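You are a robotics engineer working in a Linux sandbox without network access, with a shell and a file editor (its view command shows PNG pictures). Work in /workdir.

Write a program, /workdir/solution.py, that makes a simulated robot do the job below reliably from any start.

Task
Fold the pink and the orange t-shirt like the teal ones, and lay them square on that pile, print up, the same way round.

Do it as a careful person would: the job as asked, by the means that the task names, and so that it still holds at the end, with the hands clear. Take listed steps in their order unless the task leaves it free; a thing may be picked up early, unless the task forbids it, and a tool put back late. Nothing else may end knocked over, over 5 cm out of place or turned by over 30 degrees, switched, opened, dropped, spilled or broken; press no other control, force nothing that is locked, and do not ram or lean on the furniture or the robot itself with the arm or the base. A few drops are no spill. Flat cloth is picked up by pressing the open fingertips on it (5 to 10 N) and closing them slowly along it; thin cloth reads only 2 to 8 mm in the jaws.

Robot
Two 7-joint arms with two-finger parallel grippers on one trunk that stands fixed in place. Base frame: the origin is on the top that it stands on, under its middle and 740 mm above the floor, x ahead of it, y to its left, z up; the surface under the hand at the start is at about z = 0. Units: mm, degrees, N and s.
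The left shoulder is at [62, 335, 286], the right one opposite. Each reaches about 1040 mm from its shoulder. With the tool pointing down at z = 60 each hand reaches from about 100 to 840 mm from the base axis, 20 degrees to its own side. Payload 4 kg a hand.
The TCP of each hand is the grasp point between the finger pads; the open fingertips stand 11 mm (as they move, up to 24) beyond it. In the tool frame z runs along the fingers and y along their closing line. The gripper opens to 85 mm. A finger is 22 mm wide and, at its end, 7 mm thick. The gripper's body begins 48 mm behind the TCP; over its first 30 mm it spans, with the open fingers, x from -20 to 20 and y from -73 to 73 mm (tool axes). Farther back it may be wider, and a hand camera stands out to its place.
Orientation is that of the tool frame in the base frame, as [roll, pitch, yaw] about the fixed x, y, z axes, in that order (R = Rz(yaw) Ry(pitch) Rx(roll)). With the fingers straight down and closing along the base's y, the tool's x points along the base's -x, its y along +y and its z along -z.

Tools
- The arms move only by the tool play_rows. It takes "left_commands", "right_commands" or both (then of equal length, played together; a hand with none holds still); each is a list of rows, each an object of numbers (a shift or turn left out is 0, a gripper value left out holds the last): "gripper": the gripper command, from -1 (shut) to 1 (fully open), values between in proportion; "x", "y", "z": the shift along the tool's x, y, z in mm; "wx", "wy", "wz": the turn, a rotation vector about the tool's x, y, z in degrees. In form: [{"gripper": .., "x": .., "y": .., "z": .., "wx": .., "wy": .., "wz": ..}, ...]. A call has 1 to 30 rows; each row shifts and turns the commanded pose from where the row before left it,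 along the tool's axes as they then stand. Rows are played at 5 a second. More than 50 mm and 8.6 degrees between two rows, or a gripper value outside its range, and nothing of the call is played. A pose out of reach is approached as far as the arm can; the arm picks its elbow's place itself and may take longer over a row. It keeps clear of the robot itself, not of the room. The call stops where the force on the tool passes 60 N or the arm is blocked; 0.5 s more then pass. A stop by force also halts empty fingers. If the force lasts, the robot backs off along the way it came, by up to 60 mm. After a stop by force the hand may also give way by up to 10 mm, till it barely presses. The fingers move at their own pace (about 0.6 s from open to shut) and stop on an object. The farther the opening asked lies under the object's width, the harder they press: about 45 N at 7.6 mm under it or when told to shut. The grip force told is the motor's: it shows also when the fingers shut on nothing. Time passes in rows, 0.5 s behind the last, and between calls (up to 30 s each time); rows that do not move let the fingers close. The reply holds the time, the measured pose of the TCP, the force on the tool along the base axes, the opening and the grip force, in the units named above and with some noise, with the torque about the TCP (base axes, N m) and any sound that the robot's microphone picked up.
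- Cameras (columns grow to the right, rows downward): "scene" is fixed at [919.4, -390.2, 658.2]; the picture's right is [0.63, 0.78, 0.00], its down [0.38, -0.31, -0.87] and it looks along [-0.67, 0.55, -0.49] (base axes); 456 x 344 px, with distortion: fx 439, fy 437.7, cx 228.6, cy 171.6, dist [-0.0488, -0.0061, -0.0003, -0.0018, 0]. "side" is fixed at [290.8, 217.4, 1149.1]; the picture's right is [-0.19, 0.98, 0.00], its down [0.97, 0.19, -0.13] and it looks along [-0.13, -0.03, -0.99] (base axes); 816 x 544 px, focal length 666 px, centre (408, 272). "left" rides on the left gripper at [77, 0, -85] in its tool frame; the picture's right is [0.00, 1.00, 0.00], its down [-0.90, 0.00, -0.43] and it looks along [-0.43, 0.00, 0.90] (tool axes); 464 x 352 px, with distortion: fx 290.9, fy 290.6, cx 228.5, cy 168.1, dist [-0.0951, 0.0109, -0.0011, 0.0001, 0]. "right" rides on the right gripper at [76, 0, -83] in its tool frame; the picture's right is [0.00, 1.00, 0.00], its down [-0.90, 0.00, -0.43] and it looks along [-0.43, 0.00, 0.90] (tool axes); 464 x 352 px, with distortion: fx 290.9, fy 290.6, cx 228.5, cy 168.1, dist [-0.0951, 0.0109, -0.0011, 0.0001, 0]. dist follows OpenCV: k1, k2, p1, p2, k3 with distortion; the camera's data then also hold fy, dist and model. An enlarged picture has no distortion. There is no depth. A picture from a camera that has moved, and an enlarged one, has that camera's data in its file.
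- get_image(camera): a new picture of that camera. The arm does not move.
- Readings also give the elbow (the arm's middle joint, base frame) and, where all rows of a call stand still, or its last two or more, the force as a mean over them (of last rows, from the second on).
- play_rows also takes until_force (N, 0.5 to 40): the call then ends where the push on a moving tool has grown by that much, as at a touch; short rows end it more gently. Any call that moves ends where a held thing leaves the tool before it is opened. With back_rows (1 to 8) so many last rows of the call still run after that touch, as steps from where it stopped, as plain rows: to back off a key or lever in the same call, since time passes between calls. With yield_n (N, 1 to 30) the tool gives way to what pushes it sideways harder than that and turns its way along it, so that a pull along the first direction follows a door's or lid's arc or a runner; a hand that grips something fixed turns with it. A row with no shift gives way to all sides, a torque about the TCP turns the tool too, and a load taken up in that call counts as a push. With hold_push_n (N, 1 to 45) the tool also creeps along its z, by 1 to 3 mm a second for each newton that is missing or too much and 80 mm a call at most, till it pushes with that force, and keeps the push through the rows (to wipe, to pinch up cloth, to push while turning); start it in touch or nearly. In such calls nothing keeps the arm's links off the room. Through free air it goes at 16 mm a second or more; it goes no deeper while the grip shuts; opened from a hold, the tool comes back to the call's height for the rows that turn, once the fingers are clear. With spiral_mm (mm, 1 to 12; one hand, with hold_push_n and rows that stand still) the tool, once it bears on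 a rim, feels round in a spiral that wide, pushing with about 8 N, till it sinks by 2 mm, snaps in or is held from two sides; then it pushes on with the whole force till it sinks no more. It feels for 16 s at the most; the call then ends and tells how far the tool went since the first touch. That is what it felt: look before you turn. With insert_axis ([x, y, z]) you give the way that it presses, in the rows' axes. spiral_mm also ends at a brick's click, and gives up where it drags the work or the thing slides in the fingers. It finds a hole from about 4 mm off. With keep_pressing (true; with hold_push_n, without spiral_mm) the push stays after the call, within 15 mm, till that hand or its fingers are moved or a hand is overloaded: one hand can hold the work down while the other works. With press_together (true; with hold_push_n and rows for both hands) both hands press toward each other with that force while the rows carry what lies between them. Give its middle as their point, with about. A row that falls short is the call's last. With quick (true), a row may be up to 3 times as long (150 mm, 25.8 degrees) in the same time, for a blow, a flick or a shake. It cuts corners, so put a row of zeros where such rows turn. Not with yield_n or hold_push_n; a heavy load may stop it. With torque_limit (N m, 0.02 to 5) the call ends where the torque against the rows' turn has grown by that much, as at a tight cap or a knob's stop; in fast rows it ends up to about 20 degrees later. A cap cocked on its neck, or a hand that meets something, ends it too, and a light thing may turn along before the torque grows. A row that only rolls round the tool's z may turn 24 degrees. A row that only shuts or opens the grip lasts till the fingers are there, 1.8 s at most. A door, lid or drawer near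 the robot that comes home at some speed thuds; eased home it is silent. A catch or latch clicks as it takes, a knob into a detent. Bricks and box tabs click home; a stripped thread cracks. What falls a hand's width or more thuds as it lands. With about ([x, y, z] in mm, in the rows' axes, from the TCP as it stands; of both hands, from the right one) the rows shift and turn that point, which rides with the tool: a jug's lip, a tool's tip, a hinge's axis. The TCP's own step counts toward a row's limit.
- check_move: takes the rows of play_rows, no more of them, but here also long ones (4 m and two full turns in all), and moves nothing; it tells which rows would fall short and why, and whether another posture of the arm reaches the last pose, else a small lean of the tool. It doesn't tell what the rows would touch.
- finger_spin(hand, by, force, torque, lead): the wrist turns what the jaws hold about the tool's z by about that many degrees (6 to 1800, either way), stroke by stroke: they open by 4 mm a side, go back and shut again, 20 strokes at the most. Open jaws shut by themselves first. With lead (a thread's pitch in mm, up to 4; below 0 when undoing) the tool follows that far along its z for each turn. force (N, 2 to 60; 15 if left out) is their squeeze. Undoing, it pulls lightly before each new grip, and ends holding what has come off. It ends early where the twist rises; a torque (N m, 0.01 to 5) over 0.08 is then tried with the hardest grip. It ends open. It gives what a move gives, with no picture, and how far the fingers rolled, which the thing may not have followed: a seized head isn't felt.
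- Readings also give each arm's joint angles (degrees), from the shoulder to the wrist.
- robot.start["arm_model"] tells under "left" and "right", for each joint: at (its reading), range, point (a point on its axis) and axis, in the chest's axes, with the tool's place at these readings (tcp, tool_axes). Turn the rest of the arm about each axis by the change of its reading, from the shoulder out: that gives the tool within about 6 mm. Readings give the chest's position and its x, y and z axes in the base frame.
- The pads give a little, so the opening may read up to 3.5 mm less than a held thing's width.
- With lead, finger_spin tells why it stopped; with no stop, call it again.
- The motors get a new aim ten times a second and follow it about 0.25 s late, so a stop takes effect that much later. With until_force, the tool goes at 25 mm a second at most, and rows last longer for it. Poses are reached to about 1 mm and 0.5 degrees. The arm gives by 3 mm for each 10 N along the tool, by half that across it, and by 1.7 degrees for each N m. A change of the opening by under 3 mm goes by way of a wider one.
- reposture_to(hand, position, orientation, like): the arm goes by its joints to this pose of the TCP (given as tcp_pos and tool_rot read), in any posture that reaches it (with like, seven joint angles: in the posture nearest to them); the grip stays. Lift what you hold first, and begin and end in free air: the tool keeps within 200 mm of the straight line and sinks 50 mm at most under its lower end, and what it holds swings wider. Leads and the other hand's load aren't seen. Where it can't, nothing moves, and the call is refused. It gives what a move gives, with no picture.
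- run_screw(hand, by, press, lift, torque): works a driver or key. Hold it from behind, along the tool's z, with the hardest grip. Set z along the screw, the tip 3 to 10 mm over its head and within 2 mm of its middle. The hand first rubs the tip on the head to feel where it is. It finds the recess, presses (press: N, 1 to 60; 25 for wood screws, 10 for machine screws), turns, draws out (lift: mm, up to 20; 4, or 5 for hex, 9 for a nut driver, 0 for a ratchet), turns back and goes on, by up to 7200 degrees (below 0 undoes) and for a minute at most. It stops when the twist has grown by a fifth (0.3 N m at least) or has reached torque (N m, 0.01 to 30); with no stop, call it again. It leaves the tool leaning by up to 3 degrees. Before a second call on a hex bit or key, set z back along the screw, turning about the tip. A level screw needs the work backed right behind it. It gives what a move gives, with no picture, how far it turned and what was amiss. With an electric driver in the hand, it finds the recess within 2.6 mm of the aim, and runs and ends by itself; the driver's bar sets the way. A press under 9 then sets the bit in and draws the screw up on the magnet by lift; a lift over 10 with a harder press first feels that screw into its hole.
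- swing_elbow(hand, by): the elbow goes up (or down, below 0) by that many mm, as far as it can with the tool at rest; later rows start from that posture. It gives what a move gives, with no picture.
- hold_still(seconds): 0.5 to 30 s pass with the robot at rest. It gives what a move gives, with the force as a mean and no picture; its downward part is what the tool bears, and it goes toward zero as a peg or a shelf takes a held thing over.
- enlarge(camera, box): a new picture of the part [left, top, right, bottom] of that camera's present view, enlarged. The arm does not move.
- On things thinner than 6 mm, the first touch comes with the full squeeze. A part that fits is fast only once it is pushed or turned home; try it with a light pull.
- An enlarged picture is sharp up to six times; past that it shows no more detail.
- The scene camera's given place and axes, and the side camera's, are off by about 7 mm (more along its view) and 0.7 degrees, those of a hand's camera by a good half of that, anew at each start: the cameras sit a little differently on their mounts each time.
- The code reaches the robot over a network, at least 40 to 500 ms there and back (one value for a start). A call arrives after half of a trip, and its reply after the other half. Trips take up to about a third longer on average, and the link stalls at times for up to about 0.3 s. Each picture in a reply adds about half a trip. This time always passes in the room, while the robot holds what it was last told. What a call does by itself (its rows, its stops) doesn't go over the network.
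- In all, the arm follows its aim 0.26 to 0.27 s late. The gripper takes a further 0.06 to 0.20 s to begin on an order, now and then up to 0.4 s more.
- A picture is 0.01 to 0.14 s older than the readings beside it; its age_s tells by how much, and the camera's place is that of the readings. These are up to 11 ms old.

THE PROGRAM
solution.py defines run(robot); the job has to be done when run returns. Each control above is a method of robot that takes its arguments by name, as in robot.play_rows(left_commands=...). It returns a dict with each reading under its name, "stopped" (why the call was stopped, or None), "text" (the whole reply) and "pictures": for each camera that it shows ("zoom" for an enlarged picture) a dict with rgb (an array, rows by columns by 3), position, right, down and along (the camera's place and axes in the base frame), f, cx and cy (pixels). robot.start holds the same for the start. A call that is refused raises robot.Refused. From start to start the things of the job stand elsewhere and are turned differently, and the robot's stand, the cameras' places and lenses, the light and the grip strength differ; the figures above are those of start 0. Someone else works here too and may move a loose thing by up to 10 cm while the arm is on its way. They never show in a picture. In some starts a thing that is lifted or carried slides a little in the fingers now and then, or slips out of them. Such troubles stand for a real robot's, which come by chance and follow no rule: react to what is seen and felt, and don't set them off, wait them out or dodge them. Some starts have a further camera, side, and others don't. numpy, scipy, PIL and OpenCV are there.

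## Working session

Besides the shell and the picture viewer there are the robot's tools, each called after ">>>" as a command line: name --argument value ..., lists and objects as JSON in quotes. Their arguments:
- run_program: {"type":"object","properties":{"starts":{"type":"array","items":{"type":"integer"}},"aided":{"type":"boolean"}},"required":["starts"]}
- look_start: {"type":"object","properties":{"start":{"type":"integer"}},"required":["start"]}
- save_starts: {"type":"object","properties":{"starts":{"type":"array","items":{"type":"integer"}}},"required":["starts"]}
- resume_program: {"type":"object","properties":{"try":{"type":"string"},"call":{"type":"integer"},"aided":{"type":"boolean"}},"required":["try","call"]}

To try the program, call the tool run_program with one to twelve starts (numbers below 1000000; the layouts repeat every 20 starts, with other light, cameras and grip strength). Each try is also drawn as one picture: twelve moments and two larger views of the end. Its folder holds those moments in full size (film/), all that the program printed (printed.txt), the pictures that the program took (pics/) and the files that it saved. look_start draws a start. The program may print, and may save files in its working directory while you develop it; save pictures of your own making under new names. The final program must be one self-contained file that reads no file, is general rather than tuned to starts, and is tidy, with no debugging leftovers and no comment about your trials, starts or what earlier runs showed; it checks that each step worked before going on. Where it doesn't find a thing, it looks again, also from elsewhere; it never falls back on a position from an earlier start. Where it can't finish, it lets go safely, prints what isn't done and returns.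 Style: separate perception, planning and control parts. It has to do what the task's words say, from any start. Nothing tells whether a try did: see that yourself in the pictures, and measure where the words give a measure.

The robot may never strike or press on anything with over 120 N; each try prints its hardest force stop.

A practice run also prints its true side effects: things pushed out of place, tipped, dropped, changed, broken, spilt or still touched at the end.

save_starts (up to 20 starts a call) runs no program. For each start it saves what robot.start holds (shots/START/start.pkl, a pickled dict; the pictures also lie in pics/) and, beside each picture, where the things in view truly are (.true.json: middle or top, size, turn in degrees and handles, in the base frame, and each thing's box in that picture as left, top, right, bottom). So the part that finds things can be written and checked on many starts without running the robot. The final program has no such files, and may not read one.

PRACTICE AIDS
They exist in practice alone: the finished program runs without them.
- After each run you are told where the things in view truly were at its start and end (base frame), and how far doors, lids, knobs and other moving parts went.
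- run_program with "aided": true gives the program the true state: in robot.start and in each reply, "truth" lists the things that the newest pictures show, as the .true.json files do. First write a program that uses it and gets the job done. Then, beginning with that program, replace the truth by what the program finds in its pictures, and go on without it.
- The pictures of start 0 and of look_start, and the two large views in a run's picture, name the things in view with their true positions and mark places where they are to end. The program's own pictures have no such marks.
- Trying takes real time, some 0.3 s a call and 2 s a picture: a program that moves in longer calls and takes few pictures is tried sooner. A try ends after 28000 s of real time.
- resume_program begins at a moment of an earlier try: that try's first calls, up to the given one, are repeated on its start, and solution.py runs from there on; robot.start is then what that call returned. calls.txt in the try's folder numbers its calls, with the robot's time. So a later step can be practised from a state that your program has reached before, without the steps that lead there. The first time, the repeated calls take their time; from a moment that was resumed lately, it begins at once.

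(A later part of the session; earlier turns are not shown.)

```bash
        """Do a step and look, until the shirt is in that state."""
        for _ in range(TRIES):
            if is_done(seen):
                break
            try:
                step(seen)
            except Trouble as trouble:
                print(f"The {seen.colour} shirt: {trouble}.")
                self.arms.let_go()
            seen = self.find(seen.colour, z, hand)
        if not is_done(seen):
            raise Trouble(f"it could not be {state}")
        print(f"The {seen.colour} shirt is {state}.")
        return seen

    def is_flat(self, seen):
        shape = Shape(seen.outline)
        return (shape.length > 1.8 * self.model.length and shape.width > 1.6 * self.model.width
                and abs(shape.frame.angle) < 20 and abs(shape.frame.origin[1]) < 110)

    def is_packed(self, seen):
        pack = seen.pack()
        return pack.print_up and pack.length < 1.25 * self.model.length and pack.width < 1.35 * self.model.width

    def fold(self, colour):
        """Returns the folded shirt as seen, and its length before the last fold."""
        seen = self.until("spread flat", self.is_flat, self.spread, self.find(colour))
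        narrow = self.model.width
        for hand, width, height in (("left", (Shape(seen.outline).width + narrow) / 2, 14), ("right", narrow, 24)):
            seen = self.until(f"folded in at the {hand}", lambda now: Shape(now.outline).widest < width + 35,
                              lambda now: self.fold_side(now, hand, width, height), seen, z=8)
        length = Shape(seen.outline, 0.75).length
        return self.until("folded in half", self.is_packed, self.fold_in_half, seen, z=18, hand="left"), length

    def stack(self, seen, strip_length):
        colour = seen.colour
        for tries_left in reversed(range(TRIES)):
            try:
                self.carry(seen, strip_length)
                break
            except Trouble as trouble:
                print(f"The {colour} shirt: {trouble}.")
                self.arms.let_go()
                seen = self.find(colour, 18)
                if not tries_left or not self.is_packed(seen):
                    raise Trouble("it could not be carried to the pile") from None
        self.top, self.top_colour = self.look_at_pile(colour), colour
        off, turn = distance(self.top.frame.origin, self.target.origin), wrap(self.top.frame.angle - self.target.angle)
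        square = (self.top.print_up and off < 25 and abs(turn) < 12
                  and self.top.length < 1.2 * self.model.length and self.top.width < 1.25 * self.model.width)
        print(f"{'Done:' if square else 'Not done squarely:'} the {colour} shirt lies on the pile, "
              f"{self.top.length:.0f} x {self.top.width:.0f} mm (the teal one: {self.model.length:.0f} x {self.model.width:.0f}), "
              f"{off:.0f} mm off its middle and turned by {turn:.0f} degrees.")


def run(robot):
    job, waiting = Job(robot), list(SHIRTS)
    try:
        job.prepare()
        while waiting:
            job.stack(*job.fold(waiting[0]))
            waiting.pop(0)
    except Trouble as trouble:
        job.arms.let_go()
        print(f"Not done: the {' and the '.join(waiting)} shirt, as {trouble}.")
E
cat > devtail.py <<'E'

# ======== development wrapper
import time as _time, sys as _sys
_sys.path.insert(0,'/workdir')
from tools import drawgrid as _grid
_D=dict(n=0,calls=0,t0=_time.time(),arms=None)
np.set_printoptions(precision=1,suppress=True)
TRACE=False; LIMIT=5400; SCENE=True
def _stamp(): return f"{_D['arms'].state['time_s']:.0f}s/{_time.time()-_D['t0']:.0f}"
def _save(v,colour,tag,centre=None,r=None):
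    im=np.clip(v.rgb[:,:,::-1],0,255).astype(np.uint8).copy(); c=v.outline(colour); _D['n']+=1
    _grid(im,-200,540,-560,920,1.0)
    if c is not None:
        for p in (c-v.CORNER).astype(int)[::4]: im[p[0],p[1]]=(0,255,0)
        if centre is None: centre=middle_of(c); r=int(max(np.ptp(c,axis=0))/2+50)
    if centre is not None:
        m=(centre-v.CORNER).astype(int)
        im=cv2.copyMakeBorder(im,500,500,500,500,0)[m[0]+500-r:m[0]+500+r,m[1]+500-r:m[1]+500+r]
    cv2.imwrite(f"v{_D['n']:02d}_{tag}.png",im)
def _scene(tag):
    if SCENE: _D['n']+=1; cv2.imwrite(f"s{_D['n']:02d}_{tag}.png",_D['arms'].robot.get_image(camera='scene')['pictures']['scene']['rgb'][:,:,::-1])
def _wrap(cls,name):
    def deco(f):
        o=getattr(cls,name); setattr(cls,name,lambda self,*a,**k:f(o,self,*a,**k))
    return deco
@_wrap(Arms,'call')
def _(o,self,name,**k):
    _D['arms']=self; _D['calls']+=1
    if _D['calls']>900 or _time.time()-_D['t0']>LIMIT: raise RuntimeError('dev guard')
    try: return o(self,name,**k)
    except Trouble as t: print('  WARN',name,str(t)[:160]); raise
    finally:
        s=self.state
        if TRACE and name!='get_image': print(f"      {s['time_s']:.0f} {name[:4]}",*[f"|{h[0]} {np.round(s[h+'_tcp_pos']).astype(int).tolist()} e{np.round(s[h+'_elbow']).astype(int).tolist()} q{np.round(s[h+'_joint angles']).astype(int).tolist()}" for h in HANDS])
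@_wrap(Arms,'move')
def _(o,self,paths,**k):
    try: o(self,paths,**k)
    finally:
        for h in paths:
            m=distance(self.pose(h).pos,paths[h][-1].pos)
            if m>8: print('  MISS',h,round(m),paths[h][-1].pos.round(),self.state[h+'_joint angles'])
@_wrap(Arms,'calibrate')
def _(o,self,h,xy):
    v=o(self,h,xy); print('  camera',h,self.camera_error[h]); return v
@_wrap(Arms,'close_on')
def _(o,self,p):
    o(self,p); print(_stamp(),'pinched',*[f"{h[0]}{self.width(h)}({p[h].width:.0f})" for h in p])
@_wrap(Arms,'check_held')
def _(o,self):
    print(_stamp(),'held',*[self.width(h) for h in HANDS]); _scene('held'); o(self)
@_wrap(Pinch,'finds_edge')
def _(o,self,v,c):
    r=o(self,v,c)
    if not r: _save(v,c,'doubt',self.edge,80); print('  WARN doubt',self.edge,self.outward)
    return r
@_wrap(Job,'find')
def _(o,self,c,*a,**k):
    s=o(self,c,*a,**k); sh=Shape(s.outline); _save(s.view,c,'pack' if sh.length<270 and sh.width<240 else c)
    print(_stamp(),'seen',c,sh.frame.origin,f"{sh.frame.angle:.1f} L{sh.length:.0f} W{sh.width:.0f}/{sh.widest:.0f}"); return s
@_wrap(Pack,'__init__')
def _(o,self,v,c,out):
    o(self,v,c,out); self.view=v
@_wrap(Job,'look_at_pile')
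def _(o,self,c):
    p=o(self,c); tag='pile' if c==self.top_colour else 'result'
    if self.top is None or tag=='result': _save(p.view,c,tag,(self.target or p.frame).origin,170)
    print(_stamp(),tag,p.frame.origin,f"{p.frame.angle:.1f} {p.length:.0f}x{p.width:.0f} h{self.height:.0f} up={p.print_up} ledge {self.ledge:.0f}"); return p
@_wrap(Job,'carry')
def _(o,self,seen,L):
    p=seen.pack(); print('  pack',p.frame.origin,f"{p.frame.angle:.1f} {p.length:.0f}x{p.width:.0f} E{p.fold_end()-p.collar_end():.0f} L{L:.0f}"); o(self,seen,L)
@_wrap(Job,'peek')
def _(o,self,c,p):
    v=o(self,c,p); _save(v,c,'peek',p.edge+[60,0],140); return v
_run=run
def run(robot):
    import os, re, contextlib
    k=int(re.search(r'start(\d+)',os.getcwd()).group(1))
    globals().update(VAR.get(k,{}))
    with open('log.txt','w',buffering=1) as f, contextlib.redirect_stdout(f):
        print('VAR',k,VAR.get(k),_time.strftime('%X')); (ENTRY if 'ENTRY' in globals() else _run)(robot)
E
cat > var.py <<'E'
VAR={40:dict(TRACE=True),52:dict(TRACE=True)}
LIMIT=420; SCENE=False
def ENTRY(robot):
    job=Job(robot); job.prepare(); a=job.arms
    for c in SHIRTS:
        seen=job.find(c); print('flat?',job.is_flat(seen))
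        p=hem_pinches(find_hem(seen.outline))
        a.travel({h:q.pose(180) for h,q in p.items()})
        a.move({h:[q.pose(80)] for h,q in p.items()})
        print('edge',[q.finds_edge(a.view(h,8),c) for h,q in p.items()])
        a.move({h:[q.pose(180)] for h,q in p.items()})
        a.let_go()
    job.follow_pile()
E
cat main.py devtail.py var.py > solution.py; python3 -c "import solution"; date
```

```text
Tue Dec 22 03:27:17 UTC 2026
```

>>> run_program --starts '[40,41,42,43,44,45,46,47,48,49,50,52]'

```text
start 40: the program crashed; ended at 105 s after 44 calls; force stops 0; side effects: none; picture: runs/017_start40/film.png
truly, at the start (base frame, mm): pink t-shirt middle [233.0, -104.0, 9.0]; orange t-shirt middle [260.0, 602.0, 9.0]
truly, at the end (base frame, mm): pink t-shirt middle [233.0, -104.0, 9.0]; orange t-shirt middle [260.0, 602.0, 9.0]; folded teal t-shirt middle [9.0, 545.0, 31.0], turned 91.0 degrees; folded teal t-shirt middle [10.0, 553.0, 10.0], turned 89.0 degrees
it found no way there; nothing moved

During handling of the above exception, another exception occurred:

Traceback (most recent call last):
  File "solution.py", line 912, in run
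    print('VAR',k,VAR.get(k),_time.strftime('%X')); (ENTRY if 'ENTRY' in globals() else _run)(robot)
                                                    ~~~~~~~~~~~~~~~~~~~~~~~~~~~~~~~~~~~~~~~~~^^^^^^^
  File "solution.py", line 925, in ENTRY
    job.follow_pile()
    ~~~~~~~~~~~~~~~^^
  File "solution.py", line 760, in follow_pile
    before, now = self.top.frame, self.look_at_pile(self.top_colour)
                                  ~~~~~~~~~~~~~~~~~^^^^^^^^^^^^^^^^^
  File "solution.py", line 856, in <lambda>
    o=getattr(cls,name); setattr(cls,name,lambda self,*a,**k:f(o,self,*a,**k))
                                                             ~^^^^^^^^^^^^^^^
  File "solution.py", line 897, in _
    p=o(self,c); tag='pile' if c==self.top_colour else 'result'
  File "solution.py", line 673, in look_at_pile
    self.arms.reposture("left", view_pose(xy + [170, 0], 440, lean=12))
    ~~~~~~~~~~~~~~~~~~~^^^^^^^^^^^^^^^^^^^^^^^^^^^^^^^^^^^^^^^^^^^^^^^^
  File "solution.py", line 530, in reposture
    self.move({hand: [pose]})
    ~~~~~~~~~^^^^^^^^^^^^^^^^
  File "solution.py", line 856, in <lambda>
    o=getattr(cls,name); setattr(cls,name,lambda self,*a,**k:f(o,self,*a,**k))
                                                             ~^^^^^^^^^^^^^^^
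  File "solution.py", line 869, in _
    try: o(self,paths,**k)
         ~^^^^^^^^^^^^^^^^
  File "solution.py", line 518, in move
    self.call("play_rows", **{h + "_commands": self.rows(h, fine[h][:30]) for h in fine})
    ~~~~~~~~~^^^^^^^^^^^^^^^^^^^^^^^^^^^^^^^^^^^^^^^^^^^^^^^^^^^^^^^^^^^^^^^^^^^^^^^^^^^^
  File "solution.py", line 856, in <lambda>
    o=getattr(cls,name); setattr(cls,name,lambda self,*a,**k:f(o,self,*a,**k))
                                                             ~^^^^^^^^^^^^^^^
  File "solution.py", line 862, in _
    try: return o(self,name,**k)
                ~^^^^^^^^^^^^^^^
  File "solution.py", line 479, in call
    raise Trouble(reply["stopped"])
<run_path>.Trouble: stopped in row 5 (right hand): the arm was blocked (hand on the other arm); the commanded pose is now the measured one

start 41: the program crashed; ended at 109 s after 44 calls; force stops 0; side effects: none; picture: runs/017_start41/film.png
truly, at the start (base frame, mm): pink t-shirt middle [267.0, -198.0, 9.0]; orange t-shirt middle [260.0, 602.0, 9.0]
truly, at the end (base frame, mm): pink t-shirt middle [267.0, -198.0, 9.0]; orange t-shirt middle [260.0, 602.0, 9.0]; folded teal t-shirt middle [9.0, 545.0, 31.0], turned 91.0 degrees; folded teal t-shirt middle [10.0, 553.0, 10.0], turned 89.0 degrees
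posture_to was refused: it found no way there; nothing moved

During handling of the above exception, another exception occurred:

Traceback (most recent call last):
  File "solution.py", line 912, in run
    print('VAR',k,VAR.get(k),_time.strftime('%X')); (ENTRY if 'ENTRY' in globals() else _run)(robot)
                                                    ~~~~~~~~~~~~~~~~~~~~~~~~~~~~~~~~~~~~~~~~~^^^^^^^
  File "solution.py", line 925, in ENTRY
    job.follow_pile()
    ~~~~~~~~~~~~~~~^^
  File "solution.py", line 760, in follow_pile
    before, now = self.top.frame, self.look_at_pile(self.top_colour)
                                  ~~~~~~~~~~~~~~~~~^^^^^^^^^^^^^^^^^
  File "solution.py", line 856, in <lambda>
    o=getattr(cls,name); setattr(cls,name,lambda self,*a,**k:f(o,self,*a,**k))
                                                             ~^^^^^^^^^^^^^^^
  File "solution.py", line 897, in _
    p=o(self,c); tag='pile' if c==self.top_colour else 'result'
  File "solution.py", line 673, in look_at_pile
    self.arms.reposture("left", view_pose(xy + [170, 0], 440, lean=12))
    ~~~~~~~~~~~~~~~~~~~^^^^^^^^^^^^^^^^^^^^^^^^^^^^^^^^^^^^^^^^^^^^^^^^
  File "solution.py", line 530, in reposture
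    self.move({hand: [pose]})
    ~~~~~~~~~^^^^^^^^^^^^^^^^
  File "solution.py", line 856, in <lambda>
    o=getattr(cls,name); setattr(cls,name,lambda self,*a,**k:f(o,self,*a,**k))
                                                             ~^^^^^^^^^^^^^^^
  File "solution.py", line 869, in _
    try: o(self,paths,**k)
         ~^^^^^^^^^^^^^^^^
  File "solution.py", line 518, in move
    self.call("play_rows", **{h + "_commands": self.rows(h, fine[h][:30]) for h in fine})
    ~~~~~~~~~^^^^^^^^^^^^^^^^^^^^^^^^^^^^^^^^^^^^^^^^^^^^^^^^^^^^^^^^^^^^^^^^^^^^^^^^^^^^
  File "solution.py", line 856, in <lambda>
    o=getattr(cls,name); setattr(cls,name,lambda self,*a,**k:f(o,self,*a,**k))
                                                             ~^^^^^^^^^^^^^^^
  File "solution.py", line 862, in _
    try: return o(self,name,**k)
                ~^^^^^^^^^^^^^^^
  File "solution.py", line 479, in call
    raise Trouble(reply["stopped"])
<run_path>.Trouble: stopped in row 5 (right hand): the arm was blocked; the commanded pose is now the measured one

start 42: the program crashed; ended at 108 s after 44 calls; force stops 0; side effects: none; picture: runs/017_start42/film.png
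truly, at the start (base frame, mm): pink t-shirt middle [249.0, -172.0, 9.0]; orange t-shirt middle [259.0, 602.0, 9.0]
truly, at the end (base frame, mm): pink t-shirt middle [249.0, -172.0, 9.0]; orange t-shirt middle [259.0, 602.0, 9.0]; folded teal t-shirt middle [9.0, 545.0, 31.0], turned 91.0 degrees; folded teal t-shirt middle [9.0, 553.0, 10.0], turned 89.0 degrees
posture_to was refused: it found no way there; nothing moved

During handling of the above exception, another exception occurred:

Traceback (most recent call last):
  File "solution.py", line 912, in run
    print('VAR',k,VAR.get(k),_time.strftime('%X')); (ENTRY if 'ENTRY' in globals() else _run)(robot)
                                                    ~~~~~~~~~~~~~~~~~~~~~~~~~~~~~~~~~~~~~~~~~^^^^^^^
  File "solution.py", line 925, in ENTRY
    job.follow_pile()
    ~~~~~~~~~~~~~~~^^
  File "solution.py", line 760, in follow_pile
    before, now = self.top.frame, self.look_at_pile(self.top_colour)
                                  ~~~~~~~~~~~~~~~~~^^^^^^^^^^^^^^^^^
  File "solution.py", line 856, in <lambda>
    o=getattr(cls,name); setattr(cls,name,lambda self,*a,**k:f(o,self,*a,**k))
                                                             ~^^^^^^^^^^^^^^^
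  File "solution.py", line 897, in _
    p=o(self,c); tag='pile' if c==self.top_colour else 'result'
  File "solution.py", line 673, in look_at_pile
    self.arms.reposture("left", view_pose(xy + [170, 0], 440, lean=12))
    ~~~~~~~~~~~~~~~~~~~^^^^^^^^^^^^^^^^^^^^^^^^^^^^^^^^^^^^^^^^^^^^^^^^
  File "solution.py", line 530, in reposture
    self.move({hand: [pose]})
    ~~~~~~~~~^^^^^^^^^^^^^^^^
  File "solution.py", line 856, in <lambda>
    o=getattr(cls,name); setattr(cls,name,lambda self,*a,**k:f(o,self,*a,**k))
                                                             ~^^^^^^^^^^^^^^^
  File "solution.py", line 869, in _
    try: o(self,paths,**k)
         ~^^^^^^^^^^^^^^^^
  File "solution.py", line 518, in move
    self.call("play_rows", **{h + "_commands": self.rows(h, fine[h][:30]) for h in fine})
    ~~~~~~~~~^^^^^^^^^^^^^^^^^^^^^^^^^^^^^^^^^^^^^^^^^^^^^^^^^^^^^^^^^^^^^^^^^^^^^^^^^^^^
  File "solution.py", line 856, in <lambda>
    o=getattr(cls,name); setattr(cls,name,lambda self,*a,**k:f(o,self,*a,**k))
                                                             ~^^^^^^^^^^^^^^^
  File "solution.py", line 862, in _
    try: return o(self,name,**k)
                ~^^^^^^^^^^^^^^^
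  File "solution.py", line 479, in call
    raise Trouble(reply["stopped"])
<run_path>.Trouble: stopped in row 5 (right hand): the arm was blocked; the commanded pose is now the measured one

start 43: the program crashed; ended at 109 s after 44 calls; force stops 0; side effects: none; picture: runs/017_start43/film.png
truly, at the start (base frame, mm): pink t-shirt middle [263.0, -210.0, 9.0]; orange t-shirt middle [259.0, 602.0, 9.0]
truly, at the end (base frame, mm): pink t-shirt middle [263.0, -210.0, 9.0]; orange t-shirt middle [259.0, 602.0, 9.0]; folded teal t-shirt middle [9.0, 545.0, 31.0], turned 91.0 degrees; folded teal t-shirt middle [9.0, 553.0, 10.0], turned 89.0 degrees
it found no way there; nothing moved

During handling of the above exception, another exception occurred:

Traceback (most recent call last):
  File "solution.py", line 912, in run
    print('VAR',k,VAR.get(k),_time.strftime('%X')); (ENTRY if 'ENTRY' in globals() else _run)(robot)
                                                    ~~~~~~~~~~~~~~~~~~~~~~~~~~~~~~~~~~~~~~~~~^^^^^^^
  File "solution.py", line 925, in ENTRY
    job.follow_pile()
    ~~~~~~~~~~~~~~~^^
  File "solution.py", line 760, in follow_pile
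    before, now = self.top.frame, self.look_at_pile(self.top_colour)
                                  ~~~~~~~~~~~~~~~~~^^^^^^^^^^^^^^^^^
  File "solution.py", line 856, in <lambda>
    o=getattr(cls,name); setattr(cls,name,lambda self,*a,**k:f(o,self,*a,**k))
                                                             ~^^^^^^^^^^^^^^^
  File "solution.py", line 897, in _
    p=o(self,c); tag='pile' if c==self.top_colour else 'result'
  File "solution.py", line 673, in look_at_pile
    self.arms.reposture("left", view_pose(xy + [170, 0], 440, lean=12))
    ~~~~~~~~~~~~~~~~~~~^^^^^^^^^^^^^^^^^^^^^^^^^^^^^^^^^^^^^^^^^^^^^^^^
  File "solution.py", line 530, in reposture
    self.move({hand: [pose]})
    ~~~~~~~~~^^^^^^^^^^^^^^^^
  File "solution.py", line 856, in <lambda>
    o=getattr(cls,name); setattr(cls,name,lambda self,*a,**k:f(o,self,*a,**k))
                                                             ~^^^^^^^^^^^^^^^
  File "solution.py", line 869, in _
    try: o(self,paths,**k)
         ~^^^^^^^^^^^^^^^^
  File "solution.py", line 518, in move
    self.call("play_rows", **{h + "_commands": self.rows(h, fine[h][:30]) for h in fine})
    ~~~~~~~~~^^^^^^^^^^^^^^^^^^^^^^^^^^^^^^^^^^^^^^^^^^^^^^^^^^^^^^^^^^^^^^^^^^^^^^^^^^^^
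  File "solution.py", line 856, in <lambda>
    o=getattr(cls,name); setattr(cls,name,lambda self,*a,**k:f(o,self,*a,**k))
                                                             ~^^^^^^^^^^^^^^^
  File "solution.py", line 862, in _
    try: return o(self,name,**k)
                ~^^^^^^^^^^^^^^^
  File "solution.py", line 479, in call
    raise Trouble(reply["stopped"])
<run_path>.Trouble: stopped in row 5 (right hand): the arm was blocked (hand on the other arm); the commanded pose is now the measured one

start 44: the program crashed; ended at 128 s after 50 calls; force stops 0; side effects: none; picture: runs/017_start44/film.png
truly, at the start (base frame, mm): pink t-shirt middle [272.0, -194.0, 9.0]; orange t-shirt middle [259.0, 602.0, 9.0]
truly, at the end (base frame, mm): pink t-shirt middle [272.0, -194.0, 9.0]; orange t-shirt middle [259.0, 602.0, 9.0]
tation=angles.tolist(), like=elbow_up(hand, pose))
    ~~~~~~~~~^^^^^^^^^^^^^^^^^^^^^^^^^^^^^^^^^^^^^^^^^^^^^^^^^^^^^^^^^^^^^^^^^^^^^^^^^^^^^^^^^^^^^^^^^^^^^^^^^^^^^^^^^^^^^^^
  File "solution.py", line 856, in <lambda>
    o=getattr(cls,name); setattr(cls,name,lambda self,*a,**k:f(o,self,*a,**k))
                                                             ~^^^^^^^^^^^^^^^
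  File "solution.py", line 862, in _
    try: return o(self,name,**k)
                ~^^^^^^^^^^^^^^^
  File "solution.py", line 476, in call
    raise Trouble(f"{name} was refused: {refusal}") from None
<run_path>.Trouble: reposture_to was refused: it found no way there; nothing moved

During handling of the above exception, another exception occurred:

Traceback (most recent call last):
  File "solution.py", line 912, in run
    print('VAR',k,VAR.get(k),_time.strftime('%X')); (ENTRY if 'ENTRY' in globals() else _run)(robot)
                                                    ~~~~~~~~~~~~~~~~~~~~~~~~~~~~~~~~~~~~~~~~~^^^^^^^
  File "solution.py", line 925, in ENTRY
    job.follow_pile()
    ~~~~~~~~~~~~~~~^^
  File "solution.py", line 760, in follow_pile
    before, now = self.top.frame, self.look_at_pile(self.top_colour)
                                  ~~~~~~~~~~~~~~~~~^^^^^^^^^^^^^^^^^
  File "solution.py", line 856, in <lambda>
    o=getattr(cls,name); setattr(cls,name,lambda self,*a,**k:f(o,self,*a,**k))
                                                             ~^^^^^^^^^^^^^^^
  File "solution.py", line 897, in _
    p=o(self,c); tag='pile' if c==self.top_colour else 'result'
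  File "solution.py", line 678, in look_at_pile
    self.arms.reposture("left", rest_pose("left"))
    ~~~~~~~~~~~~~~~~~~~^^^^^^^^^^^^^^^^^^^^^^^^^^^
  File "solution.py", line 530, in reposture
    self.move({hand: [pose]})
    ~~~~~~~~~^^^^^^^^^^^^^^^^
  File "solution.py", line 856, in <lambda>
    o=getattr(cls,name); setattr(cls,name,lambda self,*a,**k:f(o,self,*a,**k))
                                                             ~^^^^^^^^^^^^^^^
  File "solution.py", line 869, in _
    try: o(self,paths,**k)
         ~^^^^^^^^^^^^^^^^
  File "solution.py", line 521, in move
    raise Trouble(f"the {h} hand can't reach its place")
<run_path>.Trouble: the left hand can't reach its place

start 45: the program crashed; ended at 106 s after 44 calls; force stops 0; side effects: none; picture: runs/017_start45/film.png
truly, at the start (base frame, mm): pink t-shirt middle [251.0, -142.0, 9.0]; orange t-shirt middle [260.0, 602.0, 9.0]
truly, at the end (base frame, mm): pink t-shirt middle [251.0, -142.0, 9.0]; orange t-shirt middle [260.0, 602.0, 9.0]; folded teal t-shirt middle [9.0, 545.0, 31.0], turned 91.0 degrees; folded teal t-shirt middle [10.0, 553.0, 10.0], turned 89.0 degrees
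it found no way there; nothing moved

During handling of the above exception, another exception occurred:

Traceback (most recent call last):
  File "solution.py", line 912, in run
    print('VAR',k,VAR.get(k),_time.strftime('%X')); (ENTRY if 'ENTRY' in globals() else _run)(robot)
                                                    ~~~~~~~~~~~~~~~~~~~~~~~~~~~~~~~~~~~~~~~~~^^^^^^^
  File "solution.py", line 925, in ENTRY
    job.follow_pile()
    ~~~~~~~~~~~~~~~^^
  File "solution.py", line 760, in follow_pile
    before, now = self.top.frame, self.look_at_pile(self.top_colour)
                                  ~~~~~~~~~~~~~~~~~^^^^^^^^^^^^^^^^^
  File "solution.py", line 856, in <lambda>
    o=getattr(cls,name); setattr(cls,name,lambda self,*a,**k:f(o,self,*a,**k))
                                                             ~^^^^^^^^^^^^^^^
  File "solution.py", line 897, in _
    p=o(self,c); tag='pile' if c==self.top_colour else 'result'
  File "solution.py", line 673, in look_at_pile
    self.arms.reposture("left", view_pose(xy + [170, 0], 440, lean=12))
    ~~~~~~~~~~~~~~~~~~~^^^^^^^^^^^^^^^^^^^^^^^^^^^^^^^^^^^^^^^^^^^^^^^^
  File "solution.py", line 530, in reposture
    self.move({hand: [pose]})
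    ~~~~~~~~~^^^^^^^^^^^^^^^^
  File "solution.py", line 856, in <lambda>
    o=getattr(cls,name); setattr(cls,name,lambda self,*a,**k:f(o,self,*a,**k))
                                                             ~^^^^^^^^^^^^^^^
  File "solution.py", line 869, in _
    try: o(self,paths,**k)
         ~^^^^^^^^^^^^^^^^
  File "solution.py", line 518, in move
    self.call("play_rows", **{h + "_commands": self.rows(h, fine[h][:30]) for h in fine})
    ~~~~~~~~~^^^^^^^^^^^^^^^^^^^^^^^^^^^^^^^^^^^^^^^^^^^^^^^^^^^^^^^^^^^^^^^^^^^^^^^^^^^^
  File "solution.py", line 856, in <lambda>
    o=getattr(cls,name); setattr(cls,name,lambda self,*a,**k:f(o,self,*a,**k))
                                                             ~^^^^^^^^^^^^^^^
  File "solution.py", line 862, in _
    try: return o(self,name,**k)
                ~^^^^^^^^^^^^^^^
  File "solution.py", line 479, in call
    raise Trouble(reply["stopped"])
<run_path>.Trouble: stopped in row 5 (right hand): the arm was blocked (hand on the other arm); the commanded pose is now the measured one

start 46: the program crashed; ended at 108 s after 44 calls; force stops 0; side effects: none; picture: runs/017_start46/film.png
truly, at the start (base frame, mm): pink t-shirt middle [284.0, -200.0, 9.0]; orange t-shirt middle [260.0, 602.0, 9.0]
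truly, at the end (base frame, mm): pink t-shirt middle [284.0, -200.0, 9.0]; orange t-shirt middle [260.0, 602.0, 9.0]; folded teal t-shirt middle [9.0, 545.0, 31.0], turned 91.0 degrees; folded teal t-shirt middle [10.0, 553.0, 10.0], turned 89.0 degrees
posture_to was refused: it found no way there; nothing moved

During handling of the above exception, another exception occurred:

Traceback (most recent call last):
  File "solution.py", line 912, in run
    print('VAR',k,VAR.get(k),_time.strftime('%X')); (ENTRY if 'ENTRY' in globals() else _run)(robot)
                                                    ~~~~~~~~~~~~~~~~~~~~~~~~~~~~~~~~~~~~~~~~~^^^^^^^
  File "solution.py", line 925, in ENTRY
    job.follow_pile()
    ~~~~~~~~~~~~~~~^^
  File "solution.py", line 760, in follow_pile
    before, now = self.top.frame, self.look_at_pile(self.top_colour)
                                  ~~~~~~~~~~~~~~~~~^^^^^^^^^^^^^^^^^
  File "solution.py", line 856, in <lambda>
    o=getattr(cls,name); setattr(cls,name,lambda self,*a,**k:f(o,self,*a,**k))
                                                             ~^^^^^^^^^^^^^^^
  File "solution.py", line 897, in _
    p=o(self,c); tag='pile' if c==self.top_colour else 'result'
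  File "solution.py", line 673, in look_at_pile
    self.arms.reposture("left", view_pose(xy + [170, 0], 440, lean=12))
    ~~~~~~~~~~~~~~~~~~~^^^^^^^^^^^^^^^^^^^^^^^^^^^^^^^^^^^^^^^^^^^^^^^^
  File "solution.py", line 530, in reposture
    self.move({hand: [pose]})
    ~~~~~~~~~^^^^^^^^^^^^^^^^
  File "solution.py", line 856, in <lambda>
    o=getattr(cls,name); setattr(cls,name,lambda self,*a,**k:f(o,self,*a,**k))
                                                             ~^^^^^^^^^^^^^^^
  File "solution.py", line 869, in _
    try: o(self,paths,**k)
         ~^^^^^^^^^^^^^^^^
  File "solution.py", line 518, in move
    self.call("play_rows", **{h + "_commands": self.rows(h, fine[h][:30]) for h in fine})
    ~~~~~~~~~^^^^^^^^^^^^^^^^^^^^^^^^^^^^^^^^^^^^^^^^^^^^^^^^^^^^^^^^^^^^^^^^^^^^^^^^^^^^
  File "solution.py", line 856, in <lambda>
    o=getattr(cls,name); setattr(cls,name,lambda self,*a,**k:f(o,self,*a,**k))
                                                             ~^^^^^^^^^^^^^^^
  File "solution.py", line 862, in _
    try: return o(self,name,**k)
                ~^^^^^^^^^^^^^^^
  File "solution.py", line 479, in call
    raise Trouble(reply["stopped"])
<run_path>.Trouble: stopped in row 5 (right hand): the arm was blocked; the commanded pose is now the measured one

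start 47: the program crashed; ended at 115 s after 49 calls; force stops 0; side effects: none; picture: runs/017_start47/film.png
truly, at the start (base frame, mm): pink t-shirt middle [295.0, -213.0, 9.0]; orange t-shirt middle [259.0, 602.0, 9.0]
truly, at the end (base frame, mm): pink t-shirt middle [295.0, -213.0, 9.0]; orange t-shirt middle [259.0, 602.0, 9.0]
tation=angles.tolist(), like=elbow_up(hand, pose))
    ~~~~~~~~~^^^^^^^^^^^^^^^^^^^^^^^^^^^^^^^^^^^^^^^^^^^^^^^^^^^^^^^^^^^^^^^^^^^^^^^^^^^^^^^^^^^^^^^^^^^^^^^^^^^^^^^^^^^^^^^
  File "solution.py", line 856, in <lambda>
    o=getattr(cls,name); setattr(cls,name,lambda self,*a,**k:f(o,self,*a,**k))
                                                             ~^^^^^^^^^^^^^^^
  File "solution.py", line 862, in _
    try: return o(self,name,**k)
                ~^^^^^^^^^^^^^^^
  File "solution.py", line 476, in call
    raise Trouble(f"{name} was refused: {refusal}") from None
<run_path>.Trouble: reposture_to was refused: it found no way there; nothing moved

During handling of the above exception, another exception occurred:

Traceback (most recent call last):
  File "solution.py", line 912, in run
    print('VAR',k,VAR.get(k),_time.strftime('%X')); (ENTRY if 'ENTRY' in globals() else _run)(robot)
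                                                    ~~~~~~~~~~~~~~~~~~~~~~~~~~~~~~~~~~~~~~~~~^^^^^^^
  File "solution.py", line 925, in ENTRY
    job.follow_pile()
    ~~~~~~~~~~~~~~~^^
  File "solution.py", line 760, in follow_pile
    before, now = self.top.frame, self.look_at_pile(self.top_colour)
                                  ~~~~~~~~~~~~~~~~~^^^^^^^^^^^^^^^^^
  File "solution.py", line 856, in <lambda>
    o=getattr(cls,name); setattr(cls,name,lambda self,*a,**k:f(o,self,*a,**k))
                                                             ~^^^^^^^^^^^^^^^
  File "solution.py", line 897, in _
    p=o(self,c); tag='pile' if c==self.top_colour else 'result'
  File "solution.py", line 678, in look_at_pile
    self.arms.reposture("left", rest_pose("left"))
    ~~~~~~~~~~~~~~~~~~~^^^^^^^^^^^^^^^^^^^^^^^^^^^
  File "solution.py", line 530, in reposture
    self.move({hand: [pose]})
    ~~~~~~~~~^^^^^^^^^^^^^^^^
  File "solution.py", line 856, in <lambda>
    o=getattr(cls,name); setattr(cls,name,lambda self,*a,**k:f(o,self,*a,**k))
                                                             ~^^^^^^^^^^^^^^^
  File "solution.py", line 869, in _
    try: o(self,paths,**k)
         ~^^^^^^^^^^^^^^^^
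  File "solution.py", line 521, in move
    raise Trouble(f"the {h} hand can't reach its place")
<run_path>.Trouble: the left hand can't reach its place

start 48: the program crashed; ended at 112 s after 44 calls; force stops 0; side effects: none; picture: runs/017_start48/film.png
truly, at the start (base frame, mm): pink t-shirt middle [267.0, -206.0, 9.0]; orange t-shirt middle [259.0, 602.0, 9.0]
truly, at the end (base frame, mm): pink t-shirt middle [267.0, -206.0, 9.0]; orange t-shirt middle [259.0, 602.0, 9.0]; folded teal t-shirt middle [9.0, 545.0, 31.0], turned 91.0 degrees; folded teal t-shirt middle [9.0, 553.0, 10.0], turned 89.0 degrees
it found no way there; nothing moved

During handling of the above exception, another exception occurred:

Traceback (most recent call last):
  File "solution.py", line 912, in run
    print('VAR',k,VAR.get(k),_time.strftime('%X')); (ENTRY if 'ENTRY' in globals() else _run)(robot)
                                                    ~~~~~~~~~~~~~~~~~~~~~~~~~~~~~~~~~~~~~~~~~^^^^^^^
  File "solution.py", line 925, in ENTRY
    job.follow_pile()
    ~~~~~~~~~~~~~~~^^
  File "solution.py", line 760, in follow_pile
    before, now = self.top.frame, self.look_at_pile(self.top_colour)
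                                  ~~~~~~~~~~~~~~~~~^^^^^^^^^^^^^^^^^
  File "solution.py", line 856, in <lambda>
    o=getattr(cls,name); setattr(cls,name,lambda self,*a,**k:f(o,self,*a,**k))
                                                             ~^^^^^^^^^^^^^^^
  File "solution.py", line 897, in _
    p=o(self,c); tag='pile' if c==self.top_colour else 'result'
  File "solution.py", line 673, in look_at_pile
    self.arms.reposture("left", view_pose(xy + [170, 0], 440, lean=12))
    ~~~~~~~~~~~~~~~~~~~^^^^^^^^^^^^^^^^^^^^^^^^^^^^^^^^^^^^^^^^^^^^^^^^
  File "solution.py", line 530, in reposture
    self.move({hand: [pose]})
    ~~~~~~~~~^^^^^^^^^^^^^^^^
  File "solution.py", line 856, in <lambda>
    o=getattr(cls,name); setattr(cls,name,lambda self,*a,**k:f(o,self,*a,**k))
                                                             ~^^^^^^^^^^^^^^^
  File "solution.py", line 869, in _
    try: o(self,paths,**k)
         ~^^^^^^^^^^^^^^^^
  File "solution.py", line 518, in move
    self.call("play_rows", **{h + "_commands": self.rows(h, fine[h][:30]) for h in fine})
    ~~~~~~~~~^^^^^^^^^^^^^^^^^^^^^^^^^^^^^^^^^^^^^^^^^^^^^^^^^^^^^^^^^^^^^^^^^^^^^^^^^^^^
  File "solution.py", line 856, in <lambda>
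    o=getattr(cls,name); setattr(cls,name,lambda self,*a,**k:f(o,self,*a,**k))
                                                             ~^^^^^^^^^^^^^^^
  File "solution.py", line 862, in _
    try: return o(self,name,**k)
                ~^^^^^^^^^^^^^^^
  File "solution.py", line 479, in call
    raise Trouble(reply["stopped"])
<run_path>.Trouble: stopped in row 5 (right hand): the arm was blocked (hand on the other arm); the commanded pose is now the measured one

start 49: the program crashed; ended at 110 s after 49 calls; force stops 0; side effects: none; picture: runs/017_start49/film.png
truly, at the start (base frame, mm): pink t-shirt middle [258.0, -166.0, 9.0]; orange t-shirt middle [260.0, 602.0, 9.0]
truly, at the end (base frame, mm): pink t-shirt middle [258.0, -166.0, 9.0]; orange t-shirt middle [260.0, 602.0, 9.0]
tation=angles.tolist(), like=elbow_up(hand, pose))
    ~~~~~~~~~^^^^^^^^^^^^^^^^^^^^^^^^^^^^^^^^^^^^^^^^^^^^^^^^^^^^^^^^^^^^^^^^^^^^^^^^^^^^^^^^^^^^^^^^^^^^^^^^^^^^^^^^^^^^^^^
  File "solution.py", line 856, in <lambda>
    o=getattr(cls,name); setattr(cls,name,lambda self,*a,**k:f(o,self,*a,**k))
                                                             ~^^^^^^^^^^^^^^^
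  File "solution.py", line 862, in _
    try: return o(self,name,**k)
                ~^^^^^^^^^^^^^^^
  File "solution.py", line 476, in call
    raise Trouble(f"{name} was refused: {refusal}") from None
<run_path>.Trouble: reposture_to was refused: it found no way there; nothing moved

During handling of the above exception, another exception occurred:

Traceback (most recent call last):
  File "solution.py", line 912, in run
    print('VAR',k,VAR.get(k),_time.strftime('%X')); (ENTRY if 'ENTRY' in globals() else _run)(robot)
                                                    ~~~~~~~~~~~~~~~~~~~~~~~~~~~~~~~~~~~~~~~~~^^^^^^^
  File "solution.py", line 925, in ENTRY
    job.follow_pile()
    ~~~~~~~~~~~~~~~^^
  File "solution.py", line 760, in follow_pile
    before, now = self.top.frame, self.look_at_pile(self.top_colour)
                                  ~~~~~~~~~~~~~~~~~^^^^^^^^^^^^^^^^^
  File "solution.py", line 856, in <lambda>
    o=getattr(cls,name); setattr(cls,name,lambda self,*a,**k:f(o,self,*a,**k))
                                                             ~^^^^^^^^^^^^^^^
  File "solution.py", line 897, in _
    p=o(self,c); tag='pile' if c==self.top_colour else 'result'
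  File "solution.py", line 678, in look_at_pile
    self.arms.reposture("left", rest_pose("left"))
    ~~~~~~~~~~~~~~~~~~~^^^^^^^^^^^^^^^^^^^^^^^^^^^
  File "solution.py", line 530, in reposture
    self.move({hand: [pose]})
    ~~~~~~~~~^^^^^^^^^^^^^^^^
  File "solution.py", line 856, in <lambda>
    o=getattr(cls,name); setattr(cls,name,lambda self,*a,**k:f(o,self,*a,**k))
                                                             ~^^^^^^^^^^^^^^^
  File "solution.py", line 869, in _
    try: o(self,paths,**k)
         ~^^^^^^^^^^^^^^^^
  File "solution.py", line 521, in move
    raise Trouble(f"the {h} hand can't reach its place")
<run_path>.Trouble: the left hand can't reach its place

start 50: the program crashed; ended at 108 s after 50 calls; force stops 0; side effects: none; picture: runs/017_start50/film.png
truly, at the start (base frame, mm): pink t-shirt middle [245.0, -183.0, 9.0]; orange t-shirt middle [260.0, 602.0, 9.0]
truly, at the end (base frame, mm): pink t-shirt middle [245.0, -183.0, 9.0]; orange t-shirt middle [260.0, 602.0, 9.0]
tation=angles.tolist(), like=elbow_up(hand, pose))
    ~~~~~~~~~^^^^^^^^^^^^^^^^^^^^^^^^^^^^^^^^^^^^^^^^^^^^^^^^^^^^^^^^^^^^^^^^^^^^^^^^^^^^^^^^^^^^^^^^^^^^^^^^^^^^^^^^^^^^^^^
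  File "solution.py", line 856, in <lambda>
    o=getattr(cls,name); setattr(cls,name,lambda self,*a,**k:f(o,self,*a,**k))
                                                             ~^^^^^^^^^^^^^^^
  File "solution.py", line 862, in _
    try: return o(self,name,**k)
                ~^^^^^^^^^^^^^^^
  File "solution.py", line 476, in call
    raise Trouble(f"{name} was refused: {refusal}") from None
<run_path>.Trouble: reposture_to was refused: it found no way there; nothing moved

During handling of the above exception, another exception occurred:

Traceback (most recent call last):
  File "solution.py", line 912, in run
    print('VAR',k,VAR.get(k),_time.strftime('%X')); (ENTRY if 'ENTRY' in globals() else _run)(robot)
                                                    ~~~~~~~~~~~~~~~~~~~~~~~~~~~~~~~~~~~~~~~~~^^^^^^^
  File "solution.py", line 925, in ENTRY
    job.follow_pile()
    ~~~~~~~~~~~~~~~^^
  File "solution.py", line 760, in follow_pile
    before, now = self.top.frame, self.look_at_pile(self.top_colour)
                                  ~~~~~~~~~~~~~~~~~^^^^^^^^^^^^^^^^^
  File "solution.py", line 856, in <lambda>
    o=getattr(cls,name); setattr(cls,name,lambda self,*a,**k:f(o,self,*a,**k))
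                                                             ~^^^^^^^^^^^^^^^
  File "solution.py", line 897, in _
    p=o(self,c); tag='pile' if c==self.top_colour else 'result'
  File "solution.py", line 678, in look_at_pile
    self.arms.reposture("left", rest_pose("left"))
    ~~~~~~~~~~~~~~~~~~~^^^^^^^^^^^^^^^^^^^^^^^^^^^
  File "solution.py", line 530, in reposture
    self.move({hand: [pose]})
    ~~~~~~~~~^^^^^^^^^^^^^^^^
  File "solution.py", line 856, in <lambda>
    o=getattr(cls,name); setattr(cls,name,lambda self,*a,**k:f(o,self,*a,**k))
                                                             ~^^^^^^^^^^^^^^^
  File "solution.py", line 869, in _
    try: o(self,paths,**k)
         ~^^^^^^^^^^^^^^^^
  File "solution.py", line 521, in move
    raise Trouble(f"the {h} hand can't reach its place")
<run_path>.Trouble: the left hand can't reach its place

start 52: the program ran to its end; ended at 124 s after 52 calls; force stops 0; side effects: none; picture: runs/017_start52/film.png
truly, at the start (base frame, mm): pink t-shirt middle [247.0, -192.0, 9.0]; orange t-shirt middle [259.0, 552.0, 9.0]
truly, at the end (base frame, mm): pink t-shirt middle [247.0, -192.0, 9.0]; orange t-shirt middle [259.0, 552.0, 9.0]
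```

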